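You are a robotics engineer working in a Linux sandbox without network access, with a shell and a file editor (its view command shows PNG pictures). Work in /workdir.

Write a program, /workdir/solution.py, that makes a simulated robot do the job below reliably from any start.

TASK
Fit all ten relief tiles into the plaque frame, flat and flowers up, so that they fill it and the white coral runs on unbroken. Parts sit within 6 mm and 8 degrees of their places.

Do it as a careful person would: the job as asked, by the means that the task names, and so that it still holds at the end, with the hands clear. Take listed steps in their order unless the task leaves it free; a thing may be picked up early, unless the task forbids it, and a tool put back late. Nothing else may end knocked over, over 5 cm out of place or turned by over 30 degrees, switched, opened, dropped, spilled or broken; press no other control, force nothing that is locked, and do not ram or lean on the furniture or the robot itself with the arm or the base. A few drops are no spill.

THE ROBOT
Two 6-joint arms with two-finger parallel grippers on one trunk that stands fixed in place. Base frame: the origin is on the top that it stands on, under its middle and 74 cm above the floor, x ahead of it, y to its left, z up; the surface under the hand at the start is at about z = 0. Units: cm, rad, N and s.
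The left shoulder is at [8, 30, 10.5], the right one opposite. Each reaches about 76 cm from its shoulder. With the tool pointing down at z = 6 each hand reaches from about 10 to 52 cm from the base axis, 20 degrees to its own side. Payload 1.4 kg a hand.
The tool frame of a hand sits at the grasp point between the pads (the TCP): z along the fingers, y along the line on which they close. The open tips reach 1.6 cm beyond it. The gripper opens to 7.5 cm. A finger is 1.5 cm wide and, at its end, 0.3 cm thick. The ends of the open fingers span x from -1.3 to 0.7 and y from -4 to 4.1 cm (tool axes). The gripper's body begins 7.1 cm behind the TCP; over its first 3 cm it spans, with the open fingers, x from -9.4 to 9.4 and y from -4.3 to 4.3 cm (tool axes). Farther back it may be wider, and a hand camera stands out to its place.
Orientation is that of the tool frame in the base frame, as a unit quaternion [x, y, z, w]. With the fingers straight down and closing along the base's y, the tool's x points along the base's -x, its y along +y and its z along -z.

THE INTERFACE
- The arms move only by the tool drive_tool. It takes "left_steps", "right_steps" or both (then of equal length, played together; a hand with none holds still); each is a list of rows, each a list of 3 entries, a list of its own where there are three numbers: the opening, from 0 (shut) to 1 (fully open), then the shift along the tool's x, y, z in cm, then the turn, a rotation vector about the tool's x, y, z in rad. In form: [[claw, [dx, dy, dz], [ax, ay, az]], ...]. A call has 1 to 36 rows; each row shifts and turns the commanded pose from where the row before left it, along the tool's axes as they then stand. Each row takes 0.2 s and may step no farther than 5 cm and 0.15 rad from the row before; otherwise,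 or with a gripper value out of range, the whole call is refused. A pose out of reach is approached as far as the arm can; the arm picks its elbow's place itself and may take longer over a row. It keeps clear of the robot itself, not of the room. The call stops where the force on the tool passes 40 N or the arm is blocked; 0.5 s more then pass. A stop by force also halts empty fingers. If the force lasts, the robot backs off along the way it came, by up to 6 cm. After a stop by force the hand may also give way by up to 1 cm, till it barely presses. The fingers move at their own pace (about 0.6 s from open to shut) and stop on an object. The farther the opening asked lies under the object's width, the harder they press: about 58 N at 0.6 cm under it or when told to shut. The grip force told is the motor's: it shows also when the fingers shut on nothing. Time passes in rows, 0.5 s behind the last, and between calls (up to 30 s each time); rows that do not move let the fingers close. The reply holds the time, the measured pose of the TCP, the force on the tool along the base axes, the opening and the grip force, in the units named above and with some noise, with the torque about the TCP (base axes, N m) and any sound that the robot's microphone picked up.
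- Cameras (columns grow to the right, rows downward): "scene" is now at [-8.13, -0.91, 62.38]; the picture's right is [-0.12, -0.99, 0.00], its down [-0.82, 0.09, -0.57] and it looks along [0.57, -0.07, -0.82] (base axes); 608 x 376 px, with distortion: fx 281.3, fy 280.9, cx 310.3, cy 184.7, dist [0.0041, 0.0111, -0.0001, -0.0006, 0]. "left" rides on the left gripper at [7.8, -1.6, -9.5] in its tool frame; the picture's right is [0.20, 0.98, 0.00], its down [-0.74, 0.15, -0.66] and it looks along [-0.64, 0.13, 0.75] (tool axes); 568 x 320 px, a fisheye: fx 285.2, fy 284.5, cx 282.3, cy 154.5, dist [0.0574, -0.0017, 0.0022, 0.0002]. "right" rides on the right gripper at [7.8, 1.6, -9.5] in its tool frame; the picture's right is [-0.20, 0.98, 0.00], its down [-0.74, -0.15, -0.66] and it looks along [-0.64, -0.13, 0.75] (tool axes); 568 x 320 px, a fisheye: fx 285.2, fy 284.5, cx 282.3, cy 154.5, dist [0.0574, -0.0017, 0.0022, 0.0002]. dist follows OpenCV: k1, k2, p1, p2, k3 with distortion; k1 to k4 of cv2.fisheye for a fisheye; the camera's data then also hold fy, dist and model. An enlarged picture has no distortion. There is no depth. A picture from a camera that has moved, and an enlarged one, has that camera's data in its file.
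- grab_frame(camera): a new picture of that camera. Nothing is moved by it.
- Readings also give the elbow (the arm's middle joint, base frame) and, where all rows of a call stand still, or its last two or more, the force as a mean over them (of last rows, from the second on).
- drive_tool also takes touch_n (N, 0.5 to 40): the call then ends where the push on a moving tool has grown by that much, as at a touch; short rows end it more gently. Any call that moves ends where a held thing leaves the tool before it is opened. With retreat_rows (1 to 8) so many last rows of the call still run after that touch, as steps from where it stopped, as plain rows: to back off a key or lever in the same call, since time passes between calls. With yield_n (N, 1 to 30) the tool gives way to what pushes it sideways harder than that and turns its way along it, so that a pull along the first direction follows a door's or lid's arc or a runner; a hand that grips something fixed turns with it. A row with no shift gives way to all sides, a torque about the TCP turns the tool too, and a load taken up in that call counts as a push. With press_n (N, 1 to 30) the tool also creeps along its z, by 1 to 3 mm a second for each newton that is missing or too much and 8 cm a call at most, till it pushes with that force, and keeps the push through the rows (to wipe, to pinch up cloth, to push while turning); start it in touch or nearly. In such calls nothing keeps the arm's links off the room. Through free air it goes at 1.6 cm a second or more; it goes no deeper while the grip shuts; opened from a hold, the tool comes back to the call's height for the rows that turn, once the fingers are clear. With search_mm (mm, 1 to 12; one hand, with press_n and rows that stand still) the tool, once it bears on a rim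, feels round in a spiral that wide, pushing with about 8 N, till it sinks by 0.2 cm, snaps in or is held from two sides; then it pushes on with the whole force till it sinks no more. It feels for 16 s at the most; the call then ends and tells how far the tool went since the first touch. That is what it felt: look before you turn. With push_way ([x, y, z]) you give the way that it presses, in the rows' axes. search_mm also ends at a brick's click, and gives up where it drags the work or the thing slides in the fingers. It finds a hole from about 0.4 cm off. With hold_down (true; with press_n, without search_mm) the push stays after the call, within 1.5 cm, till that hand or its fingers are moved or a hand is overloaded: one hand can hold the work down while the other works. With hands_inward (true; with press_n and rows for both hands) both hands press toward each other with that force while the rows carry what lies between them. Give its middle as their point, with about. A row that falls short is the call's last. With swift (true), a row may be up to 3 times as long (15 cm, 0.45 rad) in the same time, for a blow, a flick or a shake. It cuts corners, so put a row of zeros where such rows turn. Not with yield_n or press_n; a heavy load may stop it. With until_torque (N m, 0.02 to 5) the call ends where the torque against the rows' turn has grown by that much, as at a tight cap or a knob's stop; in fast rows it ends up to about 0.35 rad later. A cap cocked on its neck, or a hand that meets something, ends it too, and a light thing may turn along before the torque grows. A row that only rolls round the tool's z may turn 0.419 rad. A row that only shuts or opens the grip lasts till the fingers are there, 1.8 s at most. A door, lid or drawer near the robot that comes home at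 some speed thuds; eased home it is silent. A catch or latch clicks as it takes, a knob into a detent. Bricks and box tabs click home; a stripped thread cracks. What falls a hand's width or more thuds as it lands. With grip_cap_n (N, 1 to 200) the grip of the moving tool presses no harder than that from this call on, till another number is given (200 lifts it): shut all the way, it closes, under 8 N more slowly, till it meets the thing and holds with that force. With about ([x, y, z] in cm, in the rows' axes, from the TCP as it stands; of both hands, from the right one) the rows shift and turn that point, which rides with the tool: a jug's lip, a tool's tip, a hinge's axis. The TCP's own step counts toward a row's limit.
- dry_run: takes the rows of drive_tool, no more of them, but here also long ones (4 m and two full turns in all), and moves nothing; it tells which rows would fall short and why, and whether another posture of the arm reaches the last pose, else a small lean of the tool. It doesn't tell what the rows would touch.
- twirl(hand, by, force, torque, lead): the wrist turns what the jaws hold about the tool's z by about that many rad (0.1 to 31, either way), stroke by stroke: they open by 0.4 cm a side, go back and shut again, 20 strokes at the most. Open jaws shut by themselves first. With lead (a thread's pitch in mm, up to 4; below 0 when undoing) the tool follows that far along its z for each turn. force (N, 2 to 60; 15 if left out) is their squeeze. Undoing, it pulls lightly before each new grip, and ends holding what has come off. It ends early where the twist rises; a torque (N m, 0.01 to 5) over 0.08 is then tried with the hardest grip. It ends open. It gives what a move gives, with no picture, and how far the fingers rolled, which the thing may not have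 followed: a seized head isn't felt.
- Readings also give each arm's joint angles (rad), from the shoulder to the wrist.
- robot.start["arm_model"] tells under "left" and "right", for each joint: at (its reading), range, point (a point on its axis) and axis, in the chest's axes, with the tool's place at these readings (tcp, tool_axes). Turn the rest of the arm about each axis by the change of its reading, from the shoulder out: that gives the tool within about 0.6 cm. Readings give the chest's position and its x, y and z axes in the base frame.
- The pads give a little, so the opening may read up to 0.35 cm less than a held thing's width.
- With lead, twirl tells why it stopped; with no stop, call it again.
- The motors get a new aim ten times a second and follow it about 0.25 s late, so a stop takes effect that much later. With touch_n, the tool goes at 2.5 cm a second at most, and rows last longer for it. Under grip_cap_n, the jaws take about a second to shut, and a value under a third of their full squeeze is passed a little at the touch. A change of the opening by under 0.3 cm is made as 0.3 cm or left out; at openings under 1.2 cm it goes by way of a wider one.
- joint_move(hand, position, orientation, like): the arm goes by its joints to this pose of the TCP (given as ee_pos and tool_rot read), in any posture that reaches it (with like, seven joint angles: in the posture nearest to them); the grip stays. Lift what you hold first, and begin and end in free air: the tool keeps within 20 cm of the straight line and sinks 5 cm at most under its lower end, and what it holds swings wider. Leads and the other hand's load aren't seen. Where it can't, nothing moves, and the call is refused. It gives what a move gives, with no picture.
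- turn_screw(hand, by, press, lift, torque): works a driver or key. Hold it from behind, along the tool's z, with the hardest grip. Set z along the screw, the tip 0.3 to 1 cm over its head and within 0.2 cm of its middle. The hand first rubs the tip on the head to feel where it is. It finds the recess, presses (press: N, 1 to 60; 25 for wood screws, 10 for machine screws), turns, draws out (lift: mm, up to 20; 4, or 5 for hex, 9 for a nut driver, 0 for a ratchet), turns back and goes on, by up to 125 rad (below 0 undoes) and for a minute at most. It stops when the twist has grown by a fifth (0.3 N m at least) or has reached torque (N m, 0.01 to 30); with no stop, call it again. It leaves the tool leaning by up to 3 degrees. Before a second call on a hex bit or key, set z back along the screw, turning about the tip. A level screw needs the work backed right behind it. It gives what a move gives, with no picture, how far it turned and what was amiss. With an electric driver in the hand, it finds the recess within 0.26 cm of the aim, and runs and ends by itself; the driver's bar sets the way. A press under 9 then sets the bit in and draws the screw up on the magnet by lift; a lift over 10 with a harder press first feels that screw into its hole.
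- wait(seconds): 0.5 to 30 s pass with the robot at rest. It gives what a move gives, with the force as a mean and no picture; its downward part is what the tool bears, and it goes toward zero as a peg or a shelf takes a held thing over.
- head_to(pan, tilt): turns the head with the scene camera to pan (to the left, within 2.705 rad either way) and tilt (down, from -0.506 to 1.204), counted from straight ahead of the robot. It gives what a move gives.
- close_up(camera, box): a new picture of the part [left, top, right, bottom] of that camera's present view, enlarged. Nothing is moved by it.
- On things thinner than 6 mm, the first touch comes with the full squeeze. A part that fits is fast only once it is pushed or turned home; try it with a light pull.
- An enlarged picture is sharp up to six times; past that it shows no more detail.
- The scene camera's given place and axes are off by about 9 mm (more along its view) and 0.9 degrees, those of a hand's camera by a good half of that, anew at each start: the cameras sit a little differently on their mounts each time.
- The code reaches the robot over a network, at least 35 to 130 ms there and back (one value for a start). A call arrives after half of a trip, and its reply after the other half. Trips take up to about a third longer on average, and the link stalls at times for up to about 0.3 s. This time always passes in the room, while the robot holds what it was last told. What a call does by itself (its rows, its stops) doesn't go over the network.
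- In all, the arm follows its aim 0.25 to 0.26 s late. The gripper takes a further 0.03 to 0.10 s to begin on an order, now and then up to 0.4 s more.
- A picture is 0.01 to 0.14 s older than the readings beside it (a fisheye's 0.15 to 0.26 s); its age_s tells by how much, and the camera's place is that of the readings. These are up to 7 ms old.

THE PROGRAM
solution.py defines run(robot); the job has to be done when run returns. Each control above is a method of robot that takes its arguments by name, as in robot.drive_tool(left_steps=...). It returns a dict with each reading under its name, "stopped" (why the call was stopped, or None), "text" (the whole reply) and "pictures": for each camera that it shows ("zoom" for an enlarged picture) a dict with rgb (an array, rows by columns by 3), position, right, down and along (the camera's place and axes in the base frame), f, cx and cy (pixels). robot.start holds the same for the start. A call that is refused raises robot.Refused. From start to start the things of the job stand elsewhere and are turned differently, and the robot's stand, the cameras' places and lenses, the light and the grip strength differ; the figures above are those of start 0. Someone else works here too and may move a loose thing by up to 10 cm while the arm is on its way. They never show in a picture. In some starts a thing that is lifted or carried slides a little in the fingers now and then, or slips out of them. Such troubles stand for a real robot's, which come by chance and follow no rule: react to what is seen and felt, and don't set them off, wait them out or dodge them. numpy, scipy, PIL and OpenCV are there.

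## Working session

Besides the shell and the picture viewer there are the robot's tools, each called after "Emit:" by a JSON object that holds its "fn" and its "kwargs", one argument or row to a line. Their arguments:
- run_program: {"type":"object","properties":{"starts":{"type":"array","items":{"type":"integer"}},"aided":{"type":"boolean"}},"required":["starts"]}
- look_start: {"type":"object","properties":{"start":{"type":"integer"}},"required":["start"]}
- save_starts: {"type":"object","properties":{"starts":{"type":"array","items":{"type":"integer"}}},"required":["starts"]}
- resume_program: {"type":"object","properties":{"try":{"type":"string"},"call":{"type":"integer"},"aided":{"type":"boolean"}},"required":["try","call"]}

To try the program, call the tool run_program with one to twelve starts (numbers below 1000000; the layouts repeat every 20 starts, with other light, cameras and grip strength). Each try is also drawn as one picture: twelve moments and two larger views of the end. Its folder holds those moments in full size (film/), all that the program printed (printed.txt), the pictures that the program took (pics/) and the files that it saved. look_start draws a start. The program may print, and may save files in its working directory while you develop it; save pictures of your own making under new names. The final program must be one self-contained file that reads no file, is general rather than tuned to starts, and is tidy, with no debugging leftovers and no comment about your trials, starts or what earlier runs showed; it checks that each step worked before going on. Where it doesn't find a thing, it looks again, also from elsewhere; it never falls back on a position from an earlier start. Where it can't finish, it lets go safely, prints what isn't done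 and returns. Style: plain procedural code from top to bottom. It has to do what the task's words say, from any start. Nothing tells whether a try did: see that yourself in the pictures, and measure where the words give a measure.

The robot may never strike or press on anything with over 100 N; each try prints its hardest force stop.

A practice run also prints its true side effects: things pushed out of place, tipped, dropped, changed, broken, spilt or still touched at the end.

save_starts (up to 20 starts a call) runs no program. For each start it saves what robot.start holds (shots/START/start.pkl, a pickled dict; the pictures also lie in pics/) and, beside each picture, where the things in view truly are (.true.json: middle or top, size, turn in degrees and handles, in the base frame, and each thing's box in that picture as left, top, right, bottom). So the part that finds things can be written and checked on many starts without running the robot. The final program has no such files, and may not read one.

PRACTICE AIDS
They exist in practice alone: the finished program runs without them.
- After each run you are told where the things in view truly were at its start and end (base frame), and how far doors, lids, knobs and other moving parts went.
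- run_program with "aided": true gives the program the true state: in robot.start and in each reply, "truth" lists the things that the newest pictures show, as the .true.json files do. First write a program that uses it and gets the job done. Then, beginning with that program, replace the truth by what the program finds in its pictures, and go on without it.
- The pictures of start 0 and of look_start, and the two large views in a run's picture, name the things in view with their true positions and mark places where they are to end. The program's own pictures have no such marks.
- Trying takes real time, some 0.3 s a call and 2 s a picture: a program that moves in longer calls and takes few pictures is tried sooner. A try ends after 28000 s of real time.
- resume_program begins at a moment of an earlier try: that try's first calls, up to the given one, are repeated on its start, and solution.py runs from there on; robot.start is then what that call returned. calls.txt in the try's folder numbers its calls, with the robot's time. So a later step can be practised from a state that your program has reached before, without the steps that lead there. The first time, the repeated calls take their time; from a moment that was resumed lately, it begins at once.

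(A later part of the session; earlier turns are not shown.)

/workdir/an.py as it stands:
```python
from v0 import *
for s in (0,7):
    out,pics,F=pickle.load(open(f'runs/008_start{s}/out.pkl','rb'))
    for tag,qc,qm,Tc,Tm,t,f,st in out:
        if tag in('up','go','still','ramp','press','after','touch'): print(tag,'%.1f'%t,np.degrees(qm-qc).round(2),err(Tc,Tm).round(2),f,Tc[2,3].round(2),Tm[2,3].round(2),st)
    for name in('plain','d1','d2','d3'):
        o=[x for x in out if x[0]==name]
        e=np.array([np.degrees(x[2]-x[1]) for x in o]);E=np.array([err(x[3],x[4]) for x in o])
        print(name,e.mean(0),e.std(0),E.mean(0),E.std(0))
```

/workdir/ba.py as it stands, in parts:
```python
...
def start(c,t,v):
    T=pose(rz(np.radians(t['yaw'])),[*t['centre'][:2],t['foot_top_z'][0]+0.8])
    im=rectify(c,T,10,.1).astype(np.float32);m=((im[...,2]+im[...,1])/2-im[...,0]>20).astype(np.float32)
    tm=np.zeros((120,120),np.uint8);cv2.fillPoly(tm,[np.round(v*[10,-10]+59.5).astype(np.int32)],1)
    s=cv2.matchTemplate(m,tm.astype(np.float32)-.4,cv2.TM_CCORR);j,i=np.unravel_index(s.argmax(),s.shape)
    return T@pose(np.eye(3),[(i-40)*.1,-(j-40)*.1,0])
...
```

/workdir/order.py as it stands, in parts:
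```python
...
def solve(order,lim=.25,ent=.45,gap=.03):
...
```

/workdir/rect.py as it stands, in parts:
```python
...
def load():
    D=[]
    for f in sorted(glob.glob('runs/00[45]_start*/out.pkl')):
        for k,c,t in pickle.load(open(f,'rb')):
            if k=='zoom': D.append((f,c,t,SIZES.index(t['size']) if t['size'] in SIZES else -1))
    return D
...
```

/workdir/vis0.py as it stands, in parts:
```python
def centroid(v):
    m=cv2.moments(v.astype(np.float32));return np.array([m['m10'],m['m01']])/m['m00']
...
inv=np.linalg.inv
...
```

```bash
mkdir -p /workdir/src && cd /workdir && cat > src/a_parts.py <<'E'
"""Fits ten relief tiles into the plaque frame, carrying each by its flower.

The scene camera finds the frame and the tiles. A hand camera guides the grasp and then,
seeing the held tile, the frame and the seated tiles together, guides the tile into its place.
Units are cm, rad and N; a pose is a 4 x 4 matrix in the base frame.
"""
import cv2
import numpy as np
from numpy.linalg import inv, norm
from scipy.optimize import linprog
from scipy.spatial.transform import Rotation


class Trouble(Exception):
    """A step did not work out."""


# ---------------------------------------------------------------- geometry

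def pose(turn=(0, 0, 0), at=(0, 0, 0)):
    matrix = np.eye(4)
    matrix[:3, :3] = Rotation.from_rotvec(turn).as_matrix()
    matrix[:3, 3] = at
    return matrix


def up(height):
    return pose(at=(0, 0, height))


def planar(offset):
    return pose((0, 0, offset[2]), (offset[0], offset[1], 0))


def apply(matrix, points):
    return np.asarray(points) @ matrix[:3, :3].T + matrix[:3, 3]


def difference(start, end):
    """The shift and the rotation vector that lead from one pose to another."""
    turn = Rotation.from_matrix(end[:3, :3] @ start[:3, :3].T).as_rotvec()
    return np.r_[end[:3, 3] - start[:3, 3], turn]


def nudge(matrix, change):
    moved = pose(change[3:]) @ matrix
    moved[:3, 3] = matrix[:3, 3] + change[:3]
    return moved


def heading(matrix):
    return np.arctan2(matrix[1, 0], matrix[0, 0])


def flat(corners, height=0.0):
    return np.c_[corners, np.full(len(corners), height)]


def rectangle(half):
    return np.array([(-1, -1), (1, -1), (1, 1), (-1, 1)]) * half


def trace(corners, step):
    """Points along the sides of a polygon, each with the direction of its side."""
    points = []
    for a, b in zip(corners, np.roll(corners, -1, 0)):
        length = norm(b - a)
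        for s in np.linspace(0.15, length - 0.15, max(int(length / step), 3)):
            points.append(np.r_[a + (b - a) * s / length, (b - a) / length])
    return np.array(points)


# ---------------------------------------------------------------- the parts

# Outlines of the tiles in the finished picture, about the middle of the frame's opening.
OUTLINES = [np.array(corners) for corners in (
    [(1.173, -8.414), (7.870, -8.414), (6.585, -1.268), (3.739, -1.089), (0.539, -5.417)],
    [(-12.414, 0.681), (-8.687, 1.354), (-5.887, 8.414), (-12.414, 8.414)],
    [(0.423, -5.284), (3.596, -0.993), (0.993, 2.560), (-0.703, 2.757), (-4.782, -1.494), (-4.446, -2.315)],
    [(8.044, -8.414), (12.414, -8.414), (12.414, -0.295), (9.035, 0.321), (6.751, -1.222)],
    [(-4.747, -1.209), (-0.805, 2.900), (-4.624, 8.414), (-5.702, 8.414), (-8.513, 1.328)],
    [(-8.463, -8.414), (0.997, -8.414), (0.371, -5.454), (-4.483, -2.494)],
    [(9.081, 0.487), (12.414, -0.120), (12.414, 8.414), (7.132, 8.414)],
    [(-12.414, -8.414), (-8.670, -8.414), (-4.608, -2.373), (-5.096, -1.181), (-8.618, 1.192), (-12.414, 0.506)],
    [(-0.610, 2.919), (1.054, 2.726), (5.859, 8.414), (-4.415, 8.414)],
    [(3.754, -0.918), (6.627, -1.098), (8.914, 0.447), (6.955, 8.414), (6.084, 8.414), (1.175, 2.603)],
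)]
# What lies across each side of each tile.
RIM = -1
NEIGHBOURS = [
    [RIM, 3, 9, 2, 5], [7, 4, RIM, RIM], [0, 9, 8, 4, 7, 5], [RIM, RIM, 6, 9, 0], [2, 8, RIM, 1, 7],
    [RIM, 0, 2, 7], [3, RIM, RIM, 9], [RIM, 5, 2, 4, 1, RIM], [2, 9, RIM, 4], [0, 3, 6, RIM, 8, 2],
]
ORDER = [1, 7, 5, 4, 8, 2, 0, 9, 6, 3]
THICKNESS = 0.8
PLAY = 0.08
OPENING = np.array([12.5, 8.5])
RIM_WIDTH = 2.0
RIM_HEIGHT = 2.3

# A tile's own origin is on its face, under the flower, which stands at its centroid.
MOMENTS = [cv2.moments(outline.astype(np.float32)) for outline in OUTLINES]
HOMES = [np.array([m["m10"], m["m01"], 0]) / m["m00"] for m in MOMENTS]
SHAPES = [flat(outline) - home for outline, home in zip(OUTLINES, HOMES)]
EDGES = [trace(shape, 0.15) for shape in SHAPES]
FLOWER = np.array([(1.55 * np.cos(a), 1.55 * np.sin(a), z) for a in np.arange(12) * np.pi / 6 for z in (0, 2.0)])

# What is known of the robot and of the work.
readings = {}    # the newest reply of the robot
command = {}     # hand -> pose that it was last told
jaws = {}        # hand -> opening that it was last told
mount = {}       # hand -> pose of its camera in the tool frame
fingertip = {}   # hand -> point between the front corners of the fingertips, in the tool frame
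plaque = {}      # camera -> pose of the frame as that camera last saw it
loose = {}       # tile -> pose where it lies
seated = {}      # tile -> (x, y, turn) off its place in the frame


def in_frame(tile, offset):
    return planar(HOMES[tile] + offset)


def contacts(tile):
    """For both ends of each side: the neighbour, the gap, and how either one's offset narrows it."""
    outline = OUTLINES[tile]
    for other, a, b in zip(NEIGHBOURS[tile], outline, np.roll(outline, -1, 0)):
        nx, ny = np.array([b[1] - a[1], a[0] - b[0]]) / norm(b - a)
        for x, y in (a, b):
            own, theirs = (np.array([nx, ny, ny * (x - HOMES[k][0]) - nx * (y - HOMES[k][1])]) for k in (tile, other))
            yield other, PLAY if other == RIM else 2 * PLAY, own, theirs


def free_room(tile):
    """Rows and gaps such that gaps - rows @ offset is the clearance of a tile to what is there now."""
    rows, gaps = [], []
    for other, gap, own, theirs in contacts(tile):
        if other == RIM or other in seated:
            rows.append(own)
            gaps.append(gap + (0 if other == RIM else theirs @ seated[other]))
    return np.reshape(rows, (-1, 3)), np.array(gaps)


def best_entry(tile):
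    """The offset at which a tile goes in with most clearance, and that clearance."""
    rows, gaps = free_room(tile)
    both_ways = np.c_[rows, -rows, np.ones(len(rows))]
    cost = [0.02, 0.02, 0.2] * 2 + [-1]
    x = linprog(cost, both_ways, gaps, bounds=[(0, 0.45), (0, 0.45), (0, 0.03)] * 2 + [(None, 0.3)]).x
    return x[:3] - x[3:6], x[6]


def resting_offsets():
    """Where to leave each tile, within its play, so that the later ones find most room."""
    rows, gaps = [], []
    for tile in ORDER:
        for other, gap, own, theirs in contacts(tile):
            for stage in (0, 1):
                if stage == 0 or other == RIM or ORDER.index(other) < ORDER.index(tile):
                    row = np.zeros((3, 10, 3))
                    row[stage, tile] = own
                    row[0, other] -= theirs * (other != RIM)
                    row[2, tile, 0] = stage
                    rows.append(row.ravel())
                    gaps.append(gap)
    cost = np.r_[np.zeros(60), np.tile([-1, 0, 0], 10)]
    bounds = [(-0.25, 0.25), (-0.25, 0.25), (-0.02, 0.02)] * 10 + [(-0.45, 0.45), (-0.45, 0.45), (-0.03, 0.03)] * 10
    return linprog(cost, rows, gaps, bounds=bounds + [(0, 0.24)] * 30).x[:30].reshape(10, 3)


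RESTS = resting_offsets()
E
cat > t.py <<'E'
exec(open('src/a_parts.py').read())
np.set_printoptions(precision=3,suppress=True,linewidth=170)
for k in ORDER:
    e,c=best_entry(k);print(k,RESTS[k],e,round(c,3));seated[k]=RESTS[k]
E
python3 t.py
python3 - <<'E'
import pickle
d=pickle.load(open('/workdir/runs/007_start2/dry.pkl','rb'))
for x in d:
    if x[0]=='col': print(x[:3],x[3][:150])
E
```

```text
1 [-0.08  0.08 -0.  ] [ 0.22 -0.22  0.  ] 0.3
7 [-0.08 -0.08 -0.  ] [0.45  0.128 0.   ] 0.208
5 [-0.25 -0.08 -0.  ] [ 0.29  0.22 -0.  ] 0.3
4 [-0.081 -0.25  -0.007] [ 0.378 -0.22   0.   ] 0.3
8 [-0.25  -0.237 -0.   ] [ 0.102 -0.22   0.   ] 0.3
2 [-0.209 -0.21  -0.02 ] [ 0.45  -0.405  0.   ] 0.247
0 [-0.25 -0.08 -0.  ] [0.345 0.22  0.   ] 0.3
9 [-0.25   0.011 -0.   ] [ 0.45  -0.102  0.   ] 0.182
6 [ 0.08  0.08 -0.  ] [-0.145 -0.145 -0.   ] 0.225
3 [-0.25 -0.03 -0.02] [-0.096  0.096  0.   ] 0.176
('col', 0, 8) left hand would fall short: row 4 (row 4: the arm would meet the robot's body; short by 3.0 cm and 0.0 rad; no clear posture reaches the last pose fro
('col', 0, 10) left hand would fall short: row 4 (row 4: the arm would meet the robot's body; short by 0.5 cm and 0.0 rad; no clear posture reaches the last pose fro
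('col', 0, 12) every row is in reach
('col', 0, 14) every row is in reach
('col', 0, 16) every row is in reach
('col', 0, 18) every row is in reach
('col', -0.8, 8) left hand would fall short: row 4 (row 4: the arm would meet the robot's body; short by 0.6 cm and 0.017 rad; no clear posture reaches the last pose f
('col', -0.8, 10) every row is in reach
('col', -0.8, 12) every row is in reach
('col', -0.8, 14) every row is in reach
('col', -0.8, 16) every row is in reach
('col', -0.8, 18) every row is in reach
('col', -1.6, 8) left hand would fall short: row 5 (row 5: the arm would meet the robot's body; short by 1.8 cm and 0.07 rad; no clear posture reaches the last pose fr
('col', -1.6, 10) every row is in reach
('col', -1.6, 12) every row is in reach
('col', -1.6, 14) every row is in reach
('col', -1.6, 16) every row is in reach
('col', -1.6, 18) every row is in reach
('col', -2.4, 8) left hand would fall short: row 7 (row 7: the arm would meet the robot's body; short by 4.7 cm and 0.244 rad; no clear posture reaches the last pose f
('col', -2.4, 10) left hand would fall short: row 7 (row 7: the arm would meet the robot's body; short by 3.3 cm and 0.192 rad; no clear posture reaches the last pose f
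('col', -2.4, 12) left hand would fall short: row 7 (row 7: the arm would meet the robot's body; short by 1.9 cm and 0.105 rad; no clear posture reaches the last pose f
('col', -2.4, 14) every row is in reach
('col', -2.4, 16) every row is in reach
('col', -2.4, 18) every row is in reach
```

```bash
cd /workdir && python3 - <<'E'
s=open('src/a_parts.py').read()
i=s.index('def best_entry');
s=s[:i]+'''def maximise(gains, rows, gaps, limits):
    """The x within its limits and with rows @ x <= gaps that gains most, kept small where it is free."""
    limits = np.r_[limits, limits]
    cost = np.r_[-gains, gains] + 0.006 / limits
    x = linprog(cost, np.c_[rows, -rows], gaps, bounds=np.c_[0 * limits, limits]).x
    return x[:len(gains)] - x[len(gains):]


def best_entry(tile):
    """The offset at which a tile goes in with most clearance, and that clearance."""
    rows, gaps = free_room(tile)
    rows = np.c_[rows, np.ones(len(rows))]
    x = maximise(np.array([0, 0, 0, 1]), rows, np.maximum(gaps, -0.25), [0.45, 0.45, 0.03, 0.3])
    return x[:3], x[3]


def resting_offsets():
    """Where to leave each tile, within its play, so that the later ones find most room."""
    rows, gaps = [], []
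    for tile in ORDER:
        for other, gap, own, theirs in contacts(tile):
            for entering in (0, 1):
                if not entering or other == RIM or ORDER.index(other) < ORDER.index(tile):
                    row = np.zeros((3, 10, 3))    # offsets at rest, offsets on entry, clearances
                    row[entering, tile] = own
                    row[0, other] -= theirs * (other != RIM)
                    row[2, tile, 0] = entering
                    rows.append(row.ravel())
                    gaps.append(gap)
    gains = np.r_[np.zeros(60), [1, 0, 0] * 10]
    limits = [0.25, 0.25, 0.02] * 10 + [0.45, 0.45, 0.03] * 10 + [0.27] * 30
    return maximise(gains, np.array(rows), gaps, limits)[:30].reshape(10, 3)


RESTS = resting_offsets()
'''
open('src/a_parts.py','w').write(s)
E
python3 t.py
cat > src/b_vision.py <<'E'


# ---------------------------------------------------------------- reading pictures

def make_view(picture):
    """A picture with its camera's pose, and the two colour channels that tell tiles and wood apart."""
    camera = np.eye(4)
    camera[:3, :3] = Rotation.from_matrix(np.c_[picture["right"], picture["down"], picture["along"]]).as_matrix()
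    camera[:3, 3] = picture["position"]
    rgb = cv2.GaussianBlur(picture["rgb"].astype(np.float32), (0, 0), 0.6)
    red, green, blue = rgb.transpose(2, 0, 1)
    return {"pose": camera, "f": picture["f"], "centre": np.array([picture["cx"], picture["cy"]]), "rgb": rgb,
            "blue": (green + blue) / 2 - red, "warm": red - blue, "hidden": np.zeros(red.shape, np.uint8)}


def project(view, points):
    local = apply(inv(view["pose"]), points)
    return view["centre"] + view["f"] * local[..., :2] / np.maximum(local[..., 2:], 0.5)


def ray(view, pixel):
    way = view["pose"][:3, :3] @ np.r_[(pixel - view["centre"]) / view["f"], 1]
    return way / norm(way)


def sample(image, pixels, outside):
    pixels = pixels.astype(np.float32)
    return cv2.remap(image, pixels[..., 0], pixels[..., 1], cv2.INTER_LINEAR, borderValue=[outside] * 3)


def grid(xs, ys, height=0.0):
    x, y = np.meshgrid(xs, ys)
    return np.stack([x, y, np.full(x.shape, height)], -1)


def covered(view, bodies):
    """The view with the outlines of some convex bodies marked as hidden."""
    hidden = view["hidden"].copy()
    for points in bodies:
        corners = np.clip(project(view, points), -9000, 9000).astype(np.int32)
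        cv2.fillConvexPoly(hidden, cv2.convexHull(corners), 1)
    return dict(view, hidden=hidden)


def slab(tile, where):
    """The corners of a tile's body, with a small margin."""
    face = SHAPES[tile] * 1.04
    return apply(where, np.r_[face, face - (0, 0, THICKNESS)])


def in_sight(view, where, edges):
    """Those of the edge points that the view shows."""
    pixels = project(view, apply(where, edges[:, :3]))
    return edges[sample(view["hidden"], pixels[None], 1)[0] == 0]


def find_edges(view, channel, where, edges, reach):
    """Near each edge point, the pixel at which the channel falls off outward, and the edge's normal."""
    points = apply(where, edges[:, :3])
    pixels = project(view, points)
    along = project(view, apply(where, edges[:, :3] + 0.01 * edges[:, 3:])) - pixels
    normals = np.c_[-along[:, 1], along[:, 0]] / (norm(along, axis=1)[:, None] + 1e-9)
    steps = np.arange(-reach - 1.5, reach + 1.6, 0.5)
    lines = pixels[:, None] + steps[None, :, None] * normals[:, None]
    profile = sample(view[channel], lines, np.nan)
    profile[sample(view["hidden"], lines, 1) > 0] = np.nan
    fall = np.nan_to_num(profile[:, :-4] - profile[:, 4:]) * (profile[:, :-4] > 12)
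    peak = (fall[:, 1:-1] >= fall[:, :-2]) & (fall[:, 1:-1] > fall[:, 2:]) & (fall[:, 1:-1] > 12)
    best = (np.minimum(fall[:, 1:-1], 35) * peak * (1 - 0.5 * abs(steps[3:-3]) / reach)).argmax(1)
    each = np.arange(len(edges))
    before, top, after = (fall[each, best + i] for i in range(3))
    offset = steps[best + 3] + 0.25 * np.clip((before - after) / (before - 2 * top + after - 1e-6), -1, 1)
    return pixels + offset[:, None] * normals, normals, peak[each, best]


def fit_edges(view, start, parts, spread, reaches):
    """Moves a body, and tiles that lie on it, till their edges match the picture.

    A part is (channel, edge points, place on the body or None). Returns the body's pose,
    the parts' places, and for each part how well each of its points matches, from 0 to 1.
    """
    body, moves = start, np.zeros((len(parts), 3))
    places = np.array([np.zeros(3) if part[2] is None else part[2] for part in parts])
    stiffness = np.diag(1 / np.square(np.r_[spread, [0.05, 0.05, 0.012] * len(parts)]))
    scale = view["f"] / max(norm(start[:3, 3] - view["pose"][:3, 3]), 8)
    for reach in np.clip(np.array(reaches) * scale, 2, 60):
        found = [find_edges(view, channel, body @ planar(place), edges, reach)
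                 for (channel, edges, _), place in zip(parts, places + moves)]
        for tightness in (3, 4, 5, 6):
            width = max(reach / tightness, 0.45)
            system, matches = stiffness.copy(), []
            pull = stiffness @ np.r_[difference(start, body), moves.ravel()]
            for i, ((_, edges, place), (pixels, normals, seen)) in enumerate(zip(parts, found)):
                where = body @ planar(places[i] + moves[i])
                points = apply(where, edges[:, :3])
                local = apply(inv(view["pose"]), points)
                depth = np.maximum(local[:, 2], 0.5)
                miss = np.sum((project(view, points) - pixels) * normals, 1)
                slope = np.c_[normals, -np.sum(normals * local[:, :2], 1) / depth] @ view["pose"][:3, :3].T
                slope *= view["f"] / depth[:, None]
                rows = np.zeros((len(points), len(pull)))
                rows[:, :6] = np.c_[slope, np.cross(points - body[:3, 3], slope)]
                if place is not None:
                    spin = np.cross(points - where[:3, 3], slope) @ body[:3, 2]
                    rows[:, 6 + 3 * i:9 + 3 * i] = np.c_[slope @ body[:3, :2], spin]
                weights = seen / np.square(2 * width * (1 + np.square(miss / width)))
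                system += rows.T @ (rows * weights[:, None])
                pull += rows.T @ (weights * miss)
                matches.append(seen * np.exp(-np.square(miss / 0.8)))
            step = -np.linalg.solve(system, pull)
            body, moves = nudge(body, step[:6]), moves + step[6:].reshape(-1, 3)
    return body, places + moves, matches


def fit_tile(view, tile, guess, spread=(2, 2, 1, 0.15, 0.15, 0.5), reaches=(0.9, 0.6, 0.4, 0.25, 0.15, 0.1)):
    """A tile's pose near a guess, and the share of its outline that matches there."""
    edges = in_sight(covered(view, [apply(guess, FLOWER)]), guess, EDGES[tile])
    if len(edges) < 0.4 * len(EDGES[tile]):
        return guess, 0.0
    where, _, matches = fit_edges(view, guess, [("blue", edges, None)], spread, reaches)
    return where, matches[0].sum() / max(len(edges), 0.6 * len(EDGES[tile]))


def best_matches(view, channel, level, plane, span, patterns, count):
    """Slides patterns over the picture laid flat on a plane; returns (name, pose) of the best ones."""
    half = len(patterns[0][2]) // 2
    steps = np.arange(-int(5 * span) - half, int(5 * span) + half + 1) / 5
    pixels = project(view, apply(plane, grid(steps, steps)))
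    signs = np.where(sample(view[channel], pixels, 0) > level, 1, -1).astype(np.float32)
    signs = cv2.morphologyEx(signs, cv2.MORPH_CLOSE, np.ones((3, 3))) * (sample(view["hidden"], pixels, 1) == 0)
    scored = []
    for name, turn, pattern in patterns:
        _, score, _, (column, row) = cv2.minMaxLoc(cv2.matchTemplate(signs, pattern, cv2.TM_CCORR))
        scored.append((score / abs(pattern).sum(), name, plane @ planar((steps[column + half], steps[row + half], turn))))
    best = []
    for _, name, where in sorted(scored, key=lambda entry: -entry[0]):
        twins = [other for same, other in best if same == name and norm(difference(other, where) * [1, 1, 1, 6, 6, 6]) < 2]
        if len(best) < count and not twins:
            best.append((name, where))
    return best


def stencil(corners, turn, half):
    """A polygon, turned and drawn at five pixels to the centimetre."""
    image = np.zeros((2 * half + 1,) * 2, np.float32)
    pixels = apply(planar((0, 0, turn)), flat(corners[:, :2]))[:, :2] * 5 + half
    return cv2.fillPoly(image, [np.round(pixels * 16).astype(np.int32)], 1, shift=4)


def identify(view, tiles, plane, span):
    """The tile that fits best within span of a plane's origin: (share matched, tile, pose)."""
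    patterns = []
    for tile in tiles:
        for turn in np.radians(np.arange(0, 360, 8)):
            face = stencil(SHAPES[tile], turn, 35)
            patterns.append((tile, turn, cv2.circle(2 * face - cv2.dilate(face, np.ones((7, 7))), (35, 35), 7, 0, -1)))
    best = (0.0, None, None)
    for lean in ((0, 0, 0), (0.3, 0, 0), (-0.3, 0, 0), (0, 0.3, 0), (0, -0.3, 0)):
        for tile, guess in best_matches(view, "blue", 16, plane @ pose(lean), span, patterns, 8):
            where, share = fit_tile(view, tile, guess, (3, 3, 1.5, 0.2, 0.2, 1))
            where, share = fit_tile(view, tile, where, reaches=(0.3, 0.15, 0.1))
            if share > best[0] and -1.5 < where[2, 3] < 6.5 and where[2, 2] > 0.7:
                best = (share, tile, where)
        if best[0] > 0.78:
            break
    return best


INNER_EDGE = trace(flat(rectangle(OPENING)[::-1]), 0.2)
OUTER_EDGE = trace(flat(rectangle(OPENING + RIM_WIDTH - 0.05)), 0.5)


def fit_plaque(view, guess, rough):
    """The frame's pose, the offsets of the seated tiles with their shares matched, and the share overall."""
    if rough:
        rim = [("warm", in_sight(view, guess, INNER_EDGE), None)]
        if len(rim[0][1]) < 40:
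            return guess, {}, 0.0
        guess = fit_edges(view, guess, rim, (2, 2, 1, 0.06, 0.06, 0.06), (3, 2.2, 1.5, 1, 0.6))[0]
    for reaches in ((0.8, 0.5, 0.3), (0.2, 0.12))[not rough:]:
        tiles = {tile: guess @ in_frame(tile, offset) for tile, offset in seated.items()}
        view_of_tops = covered(view, [apply(where, FLOWER) for where in tiles.values()])
        view_of_floor = covered(view_of_tops, [slab(tile, where) for tile, where in tiles.items()])
        # A wall that faces the camera shows wood down to the floor; otherwise the wood ends at its top.
        eye = apply(inv(guess), view["pose"][:3, 3])
        facing = np.cross(eye - INNER_EDGE[:, :3], INNER_EDGE[:, 3:])[:, 2] > 0
        rim = np.r_[in_sight(view_of_tops, guess, INNER_EDGE[~facing]) if not facing.all() else INNER_EDGE[:0],
                    in_sight(view_of_floor, guess, INNER_EDGE[facing] - (0, 0, THICKNESS, 0, 0, 0))]
        parts = {RIM: ("warm", rim, None), None: ("warm", in_sight(view_of_tops, guess, OUTER_EDGE), None)}
        for tile, where in tiles.items():
            parts[tile] = ("blue", in_sight(view_of_tops, where, EDGES[tile]), HOMES[tile] + seated[tile])
        parts = {name: part for name, part in parts.items() if len(part[1]) > 15}
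        if not set(parts) - {None}:
            return guess, {}, 0.0
        guess, places, matches = fit_edges(view, guess, list(parts.values()), (1, 1, 1, 0.05, 0.05, 0.05), reaches)
    offsets = {name: (place - HOMES[name], match.mean(), len(match) / len(EDGES[name]))
               for name, place, match in zip(parts, places, matches) if name in seated}
    return guess, offsets, np.concatenate([match for name, match in zip(parts, matches) if name is not None]).mean()


def hand_bodies(hand, gap):
    """The two fingers and the gripper's body as convex bodies in the tool frame."""
    bodies = [[(x, side * (gap / 2 + y), z) for xs, ys, z in (((0.15, -1.2), (-0.1, 0.5), 0.15), ((0.8, -6.5), (-0.2, 3.9), -7))
               for x in xs for y in ys] for side in (-1, 1)]
    bodies.append([(x, y, z) for x in (1.2, -9.9) for y in (-5.6, 5.6) for z in (-8, -12)])
    return [np.array(body) + fingertip[hand] for body in bodies]
E
cat > t2.py <<'E'
exec(open('src/a_parts.py').read()+open('src/b_vision.py').read())
import pickle,glob,time
np.set_printoptions(precision=3,suppress=True,linewidth=170)
def readT(h,r): return pose(Rotation.from_quat(r[h+'_tool_rot']).as_rotvec(),r[h+'_ee_pos'])
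def draw(v,items):
    im=np.ascontiguousarray(v['rgb'].astype(np.uint8));im[v['hidden']>0,0]+=50
    for p in items: cv2.polylines(im,[np.round(project(v,p)*16).astype(np.int32)],True,(255,0,0),1,cv2.LINE_AA,4)
    return im
rng=np.random.default_rng(0);ims=[]
for f in sorted(glob.glob('runs/007*/out.pkl')):
    for h,t,p,r in pickle.load(open(f,'rb')):
        if t[0]!='frame': continue
        v=make_view(p);fingertip[h]=np.array([.5,0,1.7]);T=readT(h,r)
        v=covered(v,[apply(T,b) for b in hand_bodies(h,r[h+'_finger_gap']+1)])
        F0=pose((0,0,-np.pi/2),(*t[1][:2],2.3));t0=time.time()
        F,o,q=fit_plaque(v,F0,True);F,o,q=fit_plaque(v,F,False);d=difference(F0,F);t1=time.time()-t0
        ok=0
        for i in range(6):
            G,o,q2=fit_plaque(v,nudge(F0,rng.normal(0,1,6)*[1.5,1.5,.7,.015,.015,.02]),True);ok+=norm(difference(F,G)[:3])<.1
        print(f[5:16],h,d[:3],np.degrees(d[3:]),round(q,2),ok,round(t1,2))
        ims.append(draw(v,[apply(F,flat(rectangle(OPENING),z)) for z in (0,-.8)]+[apply(F,flat(rectangle(OPENING+2)))]))
cv2.imwrite('pics/a.png',np.vstack([np.hstack(ims[0:15:5]),np.hstack(ims[16:31:5])])[...,::-1])
E
python3 t2.py
```

```text
1 [-0.08  0.08  0.  ] [ 0.22 -0.22  0.  ] 0.3
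7 [-0.08  0.    0.  ] [0.45  0.128 0.   ] 0.208
5 [-0.041 -0.08   0.   ] [0.237 0.22  0.   ] 0.3
4 [0. 0. 0.] [ 0.45  -0.206  0.   ] 0.286
8 [0.   0.08 0.  ] [ 0.323 -0.22   0.   ] 0.3
2 [-0.044  0.     0.   ] [ 0.243 -0.089  0.   ] 0.3
0 [-0.204 -0.08   0.   ] [0.293 0.22  0.   ] 0.3
9 [-0.25   0.011 -0.   ] [ 0.45 -0.1   0.  ] 0.18
6 [0.08 0.08 0.  ] [-0.145 -0.145  0.   ] 0.225
3 [0. 0. 0.] [-0.096  0.096  0.   ] 0.176
007_start10 left [-1.327 -2.076  1.317] [-1.457 -3.27  -2.405] 0.78 1 0.02
007_start10 left [-0.875 -0.643  0.625] [-1.868 -4.76  -3.243] 0.88 1 0.02
007_start10 left [-0.908 -2.865  1.313] [-2.813 -5.242 -2.789] 0.92 1 0.02
007_start10 left [-0.757 -1.509  1.737] [-2.314 -4.874 -3.244] 0.9 0 0.02
007_start10 left [-0.683 -0.777  0.906] [-3.175 -4.467 -3.194] 0.73 3 0.02
007_start10 right [-0.846  1.009  1.805] [ 0.938 -1.98  -0.489] 0.72 6 0.02
007_start10 right [-0.478  0.125  1.058] [ 0.336 -1.349  1.84 ] 0.85 2 0.02
007_start10 right [-0.607  0.904  1.673] [ 2.069 -2.869 -0.306] 0.69 2 0.02
007_start10 right [-0.415  0.371  2.039] [ 1.318 -5.727  0.16 ] 0.85 1 0.02
007_start10 right [-0.627  0.481  1.296] [ 2.191 -2.956 -0.045] 0.91 4 0.02
007_start2/ left [ 0.978 -0.521 -0.524] [-3.473  3.152  2.468] 0.81 5 0.02
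007_start2/ left [ 0.112 -1.198 -0.468] [-2.337  4.768  1.183] 0.83 4 0.02
007_start2/ left [ 0.446  0.123 -0.88 ] [-3.251  3.762  2.451] 0.94 6 0.02
007_start2/ left [-1.073 -0.411 -0.981] [-1.356  1.215  2.722] 0.77 4 0.02
007_start2/ left [-0.957 -0.339 -1.021] [-2.41   3.612  2.636] 0.74 1 0.02
007_start2/ right [-1.313  1.892  0.444] [ 3.02  -2.138 -0.098] 0.88 4 0.02
007_start2/ right [-0.933  1.371  0.935] [ 3.643 -4.617 -0.294] 0.87 5 0.02
007_start7/ left [-0.749 -1.204  0.891] [-2.951  2.404 -0.635] 0.86 5 0.02
007_start7/ left [-0.678 -0.348  0.75 ] [-2.523  1.689 -0.848] 0.9 4 0.02
007_start7/ left [-0.555 -1.756  0.953] [-3.212  3.691 -0.758] 0.78 6 0.02
007_start7/ left [-1.114 -0.589  0.602] [-1.985 -0.579 -0.497] 0.87 6 0.02
007_start7/ left [-0.697 -0.51   0.565] [-2.804  1.69  -0.888] 0.95 4 0.02
007_start7/ right [-0.089 -0.103 -0.506] [1.641 0.616 1.783] 0.88 6 0.02
007_start7/ right [ 0.26   0.521 -0.468] [1.764 0.569 2.317] 0.93 5 0.02
007_start7/ right [-0.654  0.086 -0.573] [1.521 0.575 1.948] 0.93 6 0.02
007_start7/ right [-0.603  1.52  -0.473] [ 0.642 -0.822  1.725] 0.84 5 0.02
007_start7/ right [ 0.292  1.263 -0.766] [1.712 1.351 2.101] 0.88 3 0.02
007_start8/ left [-0.074  0.221 -1.119] [-0.439  1.558 -1.36 ] 0.9 5 0.02
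007_start8/ left [-0.025 -0.254 -1.073] [-0.395  1.345 -1.634] 0.88 2 0.02
007_start8/ left [-0.383  0.215 -1.138] [-0.437  1.471 -1.359] 0.93 4 0.02
007_start8/ left [-0.575 -0.82  -1.2  ] [ 0.306 -1.029 -1.325] 0.84 5 0.02
007_start8/ left [ 0.021 -0.608 -1.143] [-0.232  1.277 -1.357] 0.92 6 0.02
007_start8/ right [0.525 0.701 0.239] [ 1.735 -1.642 -0.739] 0.79 4 0.02
007_start8/ right [0.052 0.687 0.125] [ 1.019 -0.968  0.638] 0.92 5 0.02
007_start8/ right [0.086 1.124 0.668] [ 2.199 -1.46  -0.137] 0.69 4 0.02
007_start8/ right [-0.621  0.912  0.306] [ 0.137 -3.14   0.339] 0.85 4 0.02
```

View /workdir/pics/a.png

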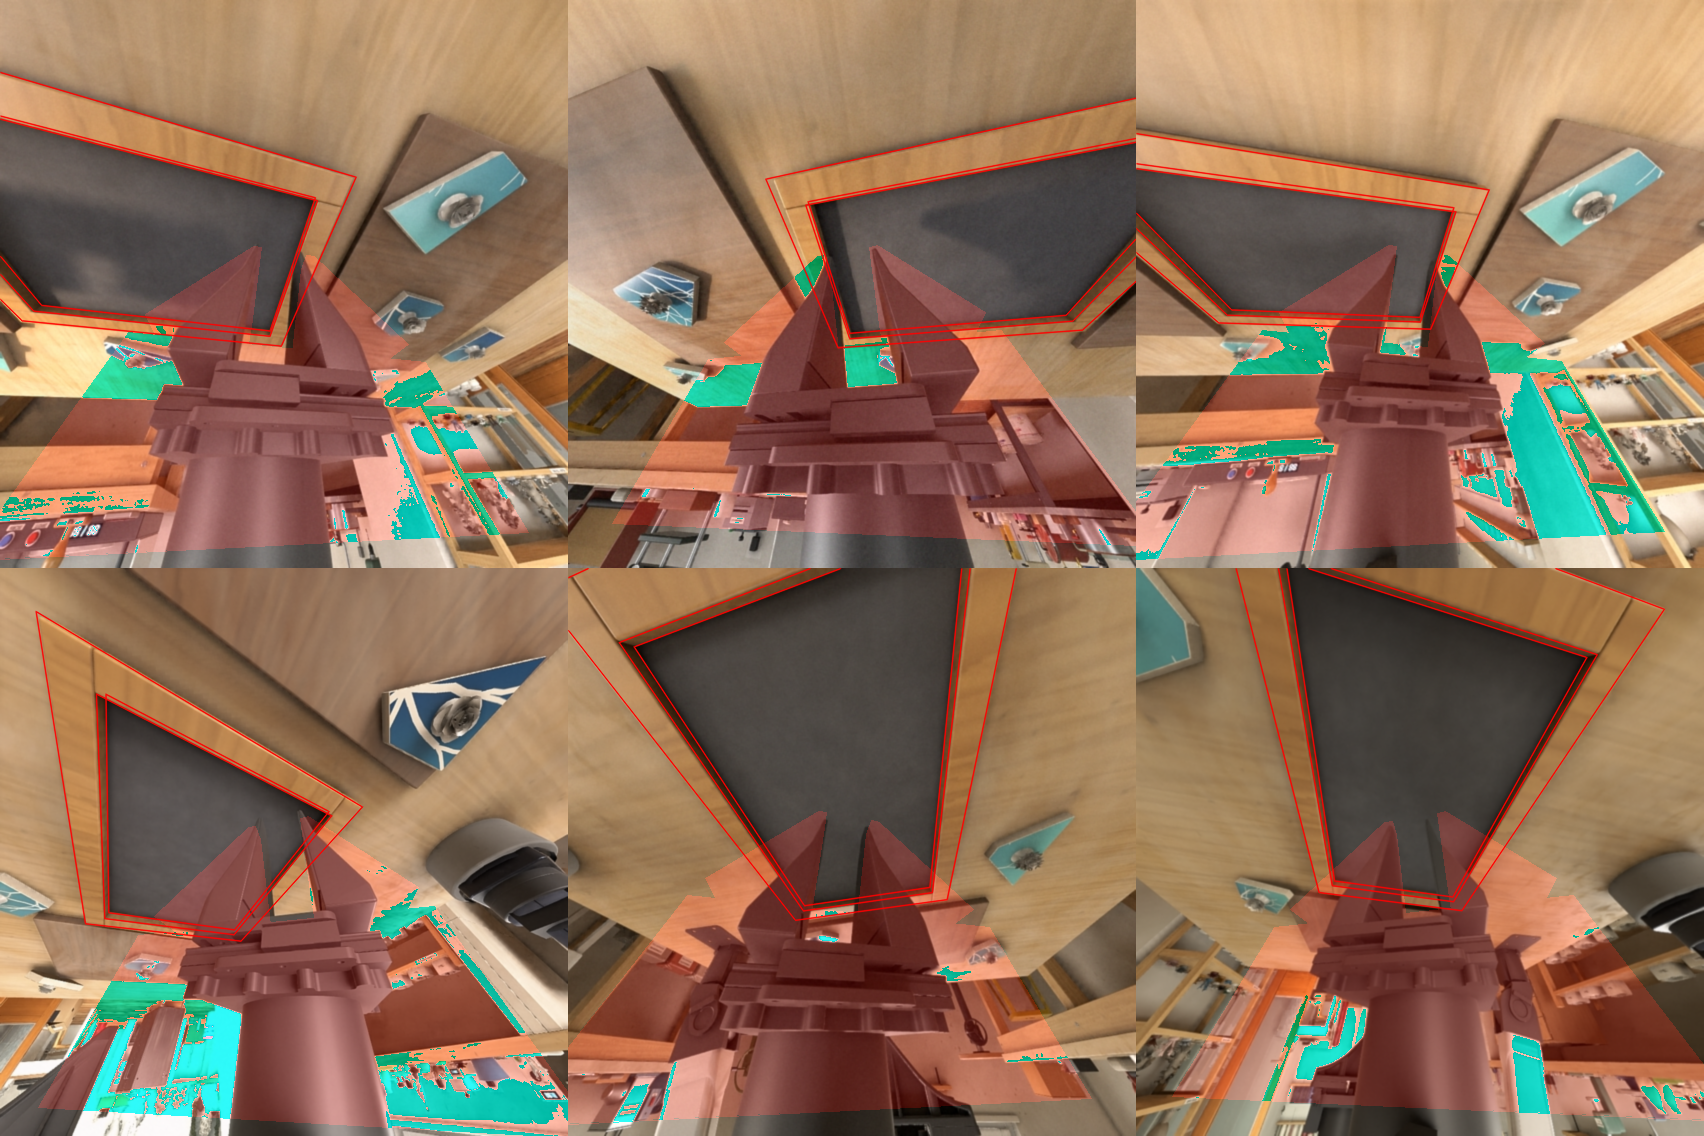

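```bash
cd /workdir && python3 - <<'E'
s=open('src/b_vision.py').read()
s=s.replace('''"blue": (green + blue) / 2 - red, "warm": red - blue, "hidden": np.zeros(red.shape, np.uint8)}''','''"blue": (green + blue) / 2 - red, "warm": red - blue, "wood": np.clip(red - blue, 20, 55),
            "hidden": np.zeros(red.shape, np.uint8)}''')
s=s.replace('rim = [("warm", in_sight(view, guess, INNER_EDGE), None)]','rim = [("wood", in_sight(view, guess, INNER_EDGE), None)]')
s=s.replace('(3, 2.2, 1.5, 1, 0.6)','(5, 4, 3, 2, 1.2, 0.7)').replace('2, 60)','2, 70)')
s=s.replace('''    pixels = project(view, apply(where, edges[:, :3]))
    return edges[sample(view["hidden"], pixels[None], 1)[0] == 0]''','''    pixels = project(view, apply(where, edges[:, :3]))
    return edges[sample(view["hidden"], pixels[None], 1)[0] == 0] if len(edges) else edges''')
s=s.replace(" if not facing.all() else INNER_EDGE[:0],",",")
i=s.index('def hand_bodies')
s=s[:i]+'''def hand_bodies(hand, gap):
    """The two fingers and the gripper's body as convex bodies in the tool frame."""
    finger = np.array([(0.15, -0.1, 0.15), (0.15, 0.45, 0.15), (-1.2, -0.1, 0.15), (-1.2, 0.5, 0.15),
                       (0.7, -0.15, -7), (0.7, 1.8, -7), (-6.5, -0.15, -7), (-6.5, 3.9, -7)]) + (0, gap / 2, 0)
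    body = np.array([(x, y, z) for x in (0, -9.9) for y in (-4.6, 4.6) for z in (-7.5, -12)])
    return [points + fingertip[hand] for points in (finger, finger * (1, -1, 1), body)]


def measure_fingertips(view, gap):
    """The point between the fingertips from a view in the tool frame, or None if they do not stand out."""
    dark = ((view["warm"] < 22) & (view["blue"] < 10) & (view["rgb"].max(2) < 110)).astype(np.float32)
    dark = cv2.GaussianBlur(dark, (0, 0), 0.7)
    system, sides = [], []
    for y in (-gap / 2 - 0.15, gap / 2 + 0.15):
        curtain = grid(np.arange(-1.6, 1.6, 0.01) + y, np.arange(-1, 4, 0.01))[..., [2, 0, 1]]
        _, labels = cv2.connectedComponents((sample(dark, project(view, curtain), 0) > 0.5).astype(np.uint8))
        if not labels[0].any():
            return None
        finger = labels == np.bincount(labels[0][labels[0] > 0]).argmax()
        end = np.nonzero(finger.any(1))[0].max()
        across = np.nonzero(finger[max(end - 10, 0)])[0]
        if len(across) > 45 or end > 490:
            return None
        way = curtain[end, int(across.mean())] - view["pose"][:3, 3]
        off_ray = np.eye(3) - np.outer(way, way) / (way @ way)
        system.append(off_ray)
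        sides.append(off_ray @ (view["pose"][:3, 3] - (0, y, 0)))
    point, residue = np.linalg.lstsq(np.vstack(system), np.concatenate(sides), rcond=None)[:2]
    return point if residue[0] < 0.012 and norm(point - (0.5, 0, 1.7)) < 2.5 else None
'''
open('src/b_vision.py','w').write(s)
s=open('t2.py').read()
s=s.replace("im[v['hidden']>0,0]+=50","im[...,1]=np.where(v['hidden']>0,np.minimum(im[...,1],200)+50,im[...,1])")
s=s.replace("        if t[0]!='frame': continue\n","""        if t==('fingers',1):
            v=make_view(p);v['pose']=inv(readT(h,r))@v['pose'];x=measure_fingertips(v,r[h+'_finger_gap']);print('tips',x);fingertip[h]=np.array([.5,0,1.7]) if x is None else x
        if t[0]!='frame': continue
""").replace("fingertip[h]=np.array([.5,0,1.7]);T","T").replace("_gap']+1","_gap']")
s+='''
for s in (0,7):
    out,pics,Fc=pickle.load(open(f'runs/008_start{s}/out.pkl','rb'));E=[]
    F=pose((0,0,-np.pi/2),(*Fc[:2],2.3));fingertip['left']=np.array([.5,0,1.7])
    for i,p in pics:
        v=make_view(p);T=out[i][4];v=covered(v,[apply(T,b) for g in(4,5) for b in hand_bodies('left',g)])
        F,o,q=fit_plaque(v,F,True);F,o,q=fit_plaque(v,F,False);G=F@pose(at=(-8,-2,0))
        if not E: G0=G
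        E.append(np.r_[difference(G0,G)*[1,1,1,57,57,57],q])
    print(np.array(E).round(2),np.std(E,0))
'''
open('t2.py','w').write(s)
E
python3 t2.py
```

```text
tips [ 1.14  -0.412  1.12 ]
007_start10 left [-1.324 -2.052  1.294] [-1.739 -3.159 -2.449] 0.78 4 0.02
007_start10 left [-0.838 -0.639  0.605] [-1.64  -4.38  -3.383] 0.83 5 0.03
007_start10 left [-0.893 -2.837  1.352] [-2.804 -4.903 -2.799] 0.92 3 0.02
007_start10 left [-0.746 -1.511  1.742] [-2.356 -4.738 -3.283] 0.88 6 0.02
007_start10 left [-0.622 -1.167  0.857] [-2.888 -3.841 -3.077] 0.84 5 0.02
tips [1.392 0.553 0.175]
007_start10 right [-0.85   1.434  1.829] [ 0.951 -1.91  -0.472] 0.61 6 0.02
007_start10 right [-0.778  0.161  1.072] [ 1.152 -3.69   1.111] 0.83 6 0.03
007_start10 right [-0.616  2.207  1.586] [ 2.084 -3.829 -0.312] 0.92 3 0.03
007_start10 right [-0.214  0.402  2.1  ] [ 1.927 -3.581  0.699] 0.94 6 0.02
007_start10 right [-0.646  0.478  1.31 ] [ 2.273 -3.123 -0.004] 0.93 6 0.03
tips [-0.307 -0.135  2.105]
007_start2/ left [ 0.971 -0.525 -0.512] [-3.418  3.203  2.485] 0.92 5 0.03
007_start2/ left [-0.032 -1.221 -0.45 ] [-2.562  3.263  1.445] 0.93 5 0.03
007_start2/ left [ 0.45   0.113 -0.893] [-3.204  3.676  2.473] 0.95 6 0.03
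007_start2/ left [-1.033 -0.426 -0.977] [-1.732  1.605  2.527] 0.76 6 0.03
007_start2/ left [-0.898 -0.716 -1.082] [-2.039  3.868  2.783] 0.86 6 0.03
tips None
007_start2/ right [-1.313  1.897  0.442] [ 3.019 -2.14  -0.106] 0.84 6 0.03
007_start2/ right [-0.929  1.371  0.96 ] [ 3.778 -4.432 -0.201] 0.81 6 0.03
tips [ 0.653 -0.341  0.981]
007_start7/ left [-0.75  -1.201  0.89 ] [-2.964  2.421 -0.634] 0.92 5 0.03
007_start7/ left [-0.69  -0.345  0.748] [-2.469  1.577 -0.861] 0.91 6 0.03
007_start7/ left [-0.54  -1.839  0.842] [-2.708  2.57  -0.725] 0.79 6 0.03
007_start7/ left [-1.107 -0.588  0.63 ] [-2.129 -0.367 -0.594] 0.82 6 0.03
007_start7/ left [-0.713 -0.506  0.582] [-2.906  1.584 -0.927] 0.93 6 0.03
tips [ 0.197 -0.544  2.107]
007_start7/ right [-0.091 -0.103 -0.503] [1.625 0.637 1.778] 0.88 6 0.03
007_start7/ right [ 0.419  0.494 -0.517] [0.971 2.469 2.822] 0.86 6 0.03
007_start7/ right [-0.654  0.083 -0.574] [1.553 0.597 1.95 ] 0.95 6 0.03
007_start7/ right [-0.605  1.516 -0.432] [ 0.791 -0.594  1.819] 0.83 6 0.03
007_start7/ right [ 0.275  1.26  -0.758] [1.768 1.209 2.131] 0.89 4 0.03
tips [0.204 0.219 2.354]
007_start8/ left [-0.075  0.225 -1.12 ] [-0.454  1.566 -1.359] 0.92 6 0.03
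007_start8/ left [ 0.146 -0.218 -1.092] [ 0.292  3.195 -2.061] 0.81 3 0.02
007_start8/ left [-0.383  0.221 -1.124] [-0.445  1.543 -1.371] 0.94 3 0.03
007_start8/ left [-0.542 -0.826 -1.173] [ 0.095 -0.565 -1.464] 0.83 5 0.03
007_start8/ left [ 0.014 -0.605 -1.131] [-0.31   1.249 -1.378] 0.92 5 0.03
tips [0.371 0.132 1.558]
007_start8/ right [0.522 0.7   0.242] [ 1.727 -1.619 -0.74 ] 0.86 6 0.02
007_start8/ right [0.022 0.68  0.134] [ 0.961 -1.296  0.62 ] 0.92 6 0.02
007_start8/ right [0.087 1.154 0.669] [ 2.168 -1.497 -0.126] 0.68 6 0.03
007_start8/ right [-0.513  0.934  0.355] [ 0.623 -1.783  0.685] 0.88 6 0.02
[[ 0.    0.    0.    0.    0.    0.    0.93]
 [ 0.1   0.03  0.02 -0.12 -0.25  0.14  0.94]
 [-0.13 -0.18 -0.02 -0.15 -0.17 -0.26  0.95]
 [-0.09 -0.13  0.01 -0.23 -0.2  -0.15  0.94]
 [ 0.06  0.04 -0.02 -0.17 -0.19  0.15  0.94]
 [-0.01 -0.02  0.04 -0.18 -0.21 -0.01  0.94]
 [-0.02 -0.23 -0.   -0.19 -0.14 -0.23  0.93]
 [ 0.09  0.05  0.12 -0.03  0.17  0.08  0.93]
 [-0.09 -0.04  0.05  0.18  0.25 -0.24  0.93]
 [ 0.05  0.02  0.14  0.18  0.26 -0.1   0.92]
 [-0.03 -0.12  0.05 -0.12 -0.05 -0.21  0.94]
 [-0.02  0.    0.17  0.29  0.37 -0.15  0.92]
 [-0.01 -0.09 -0.   -0.17 -0.29 -0.08  0.94]
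 [-0.02 -0.06  0.01 -0.02 -0.15 -0.03  0.93]
 [-0.06 -0.13 -0.05 -0.19 -0.27 -0.1   0.93]
 [ 0.01 -0.1   0.   -0.13 -0.05 -0.02  0.94]
 [-0.04 -0.02  0.05 -0.01 -0.02 -0.11  0.93]
 [-0.03 -0.1  -0.03 -0.21 -0.26 -0.15  0.94]
 [ 0.09 -0.03 -0.03 -0.26 -0.34  0.09  0.94]
 [ 0.01 -0.08  0.   -0.17 -0.09 -0.04  0.94]] [0.061 0.073 0.057 0.147 0.196 0.119 0.007]
[[ 0.    0.    0.    0.    0.    0.    0.88]
 [ 0.07 -0.07  0.03 -0.24 -0.17 -0.01  0.89]
 [-0.14 -0.2   0.   -0.19  0.01 -0.37  0.89]
 [-0.1  -0.17  0.07 -0.21  0.04 -0.29  0.87]
 [ 0.04 -0.07  0.01 -0.21  0.17  0.01  0.85]
 [-0.14 -0.07  0.16 -0.25 -0.26 -0.26  0.87]
 [-0.11 -0.2  -0.01 -0.14 -0.21 -0.37  0.87]
 [ 0.03 -0.04  0.02 -0.23 -0.11  0.02  0.88]
 [-0.05 -0.14  0.02 -0.18 -0.04 -0.21  0.89]
 [-0.03 -0.08  0.03 -0.16 -0.08 -0.13  0.88]
 [-0.07 -0.12 -0.03 -0.15 -0.03 -0.23  0.86]
 [-0.06 -0.08  0.   -0.12  0.01 -0.14  0.87]
 [ 0.01 -0.07 -0.02 -0.23 -0.18 -0.11  0.88]
 [-0.01 -0.07  0.   -0.26 -0.2  -0.14  0.89]
 [-0.02 -0.1   0.02 -0.22 -0.08 -0.18  0.87]
 [ 0.01 -0.08 -0.01 -0.21 -0.11 -0.2   0.87]
 [-0.08 -0.14 -0.01 -0.12 -0.02 -0.23  0.88]
 [-0.03 -0.09 -0.01 -0.33 -0.25 -0.18  0.89]
 [-0.05 -0.16  0.01 -0.31 -0.19 -0.27  0.87]
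 [-0.04 -0.12  0.01 -0.26 -0.13 -0.24  0.87]] [0.056 0.051 0.039 0.072 0.109 0.112 0.01 ]
```

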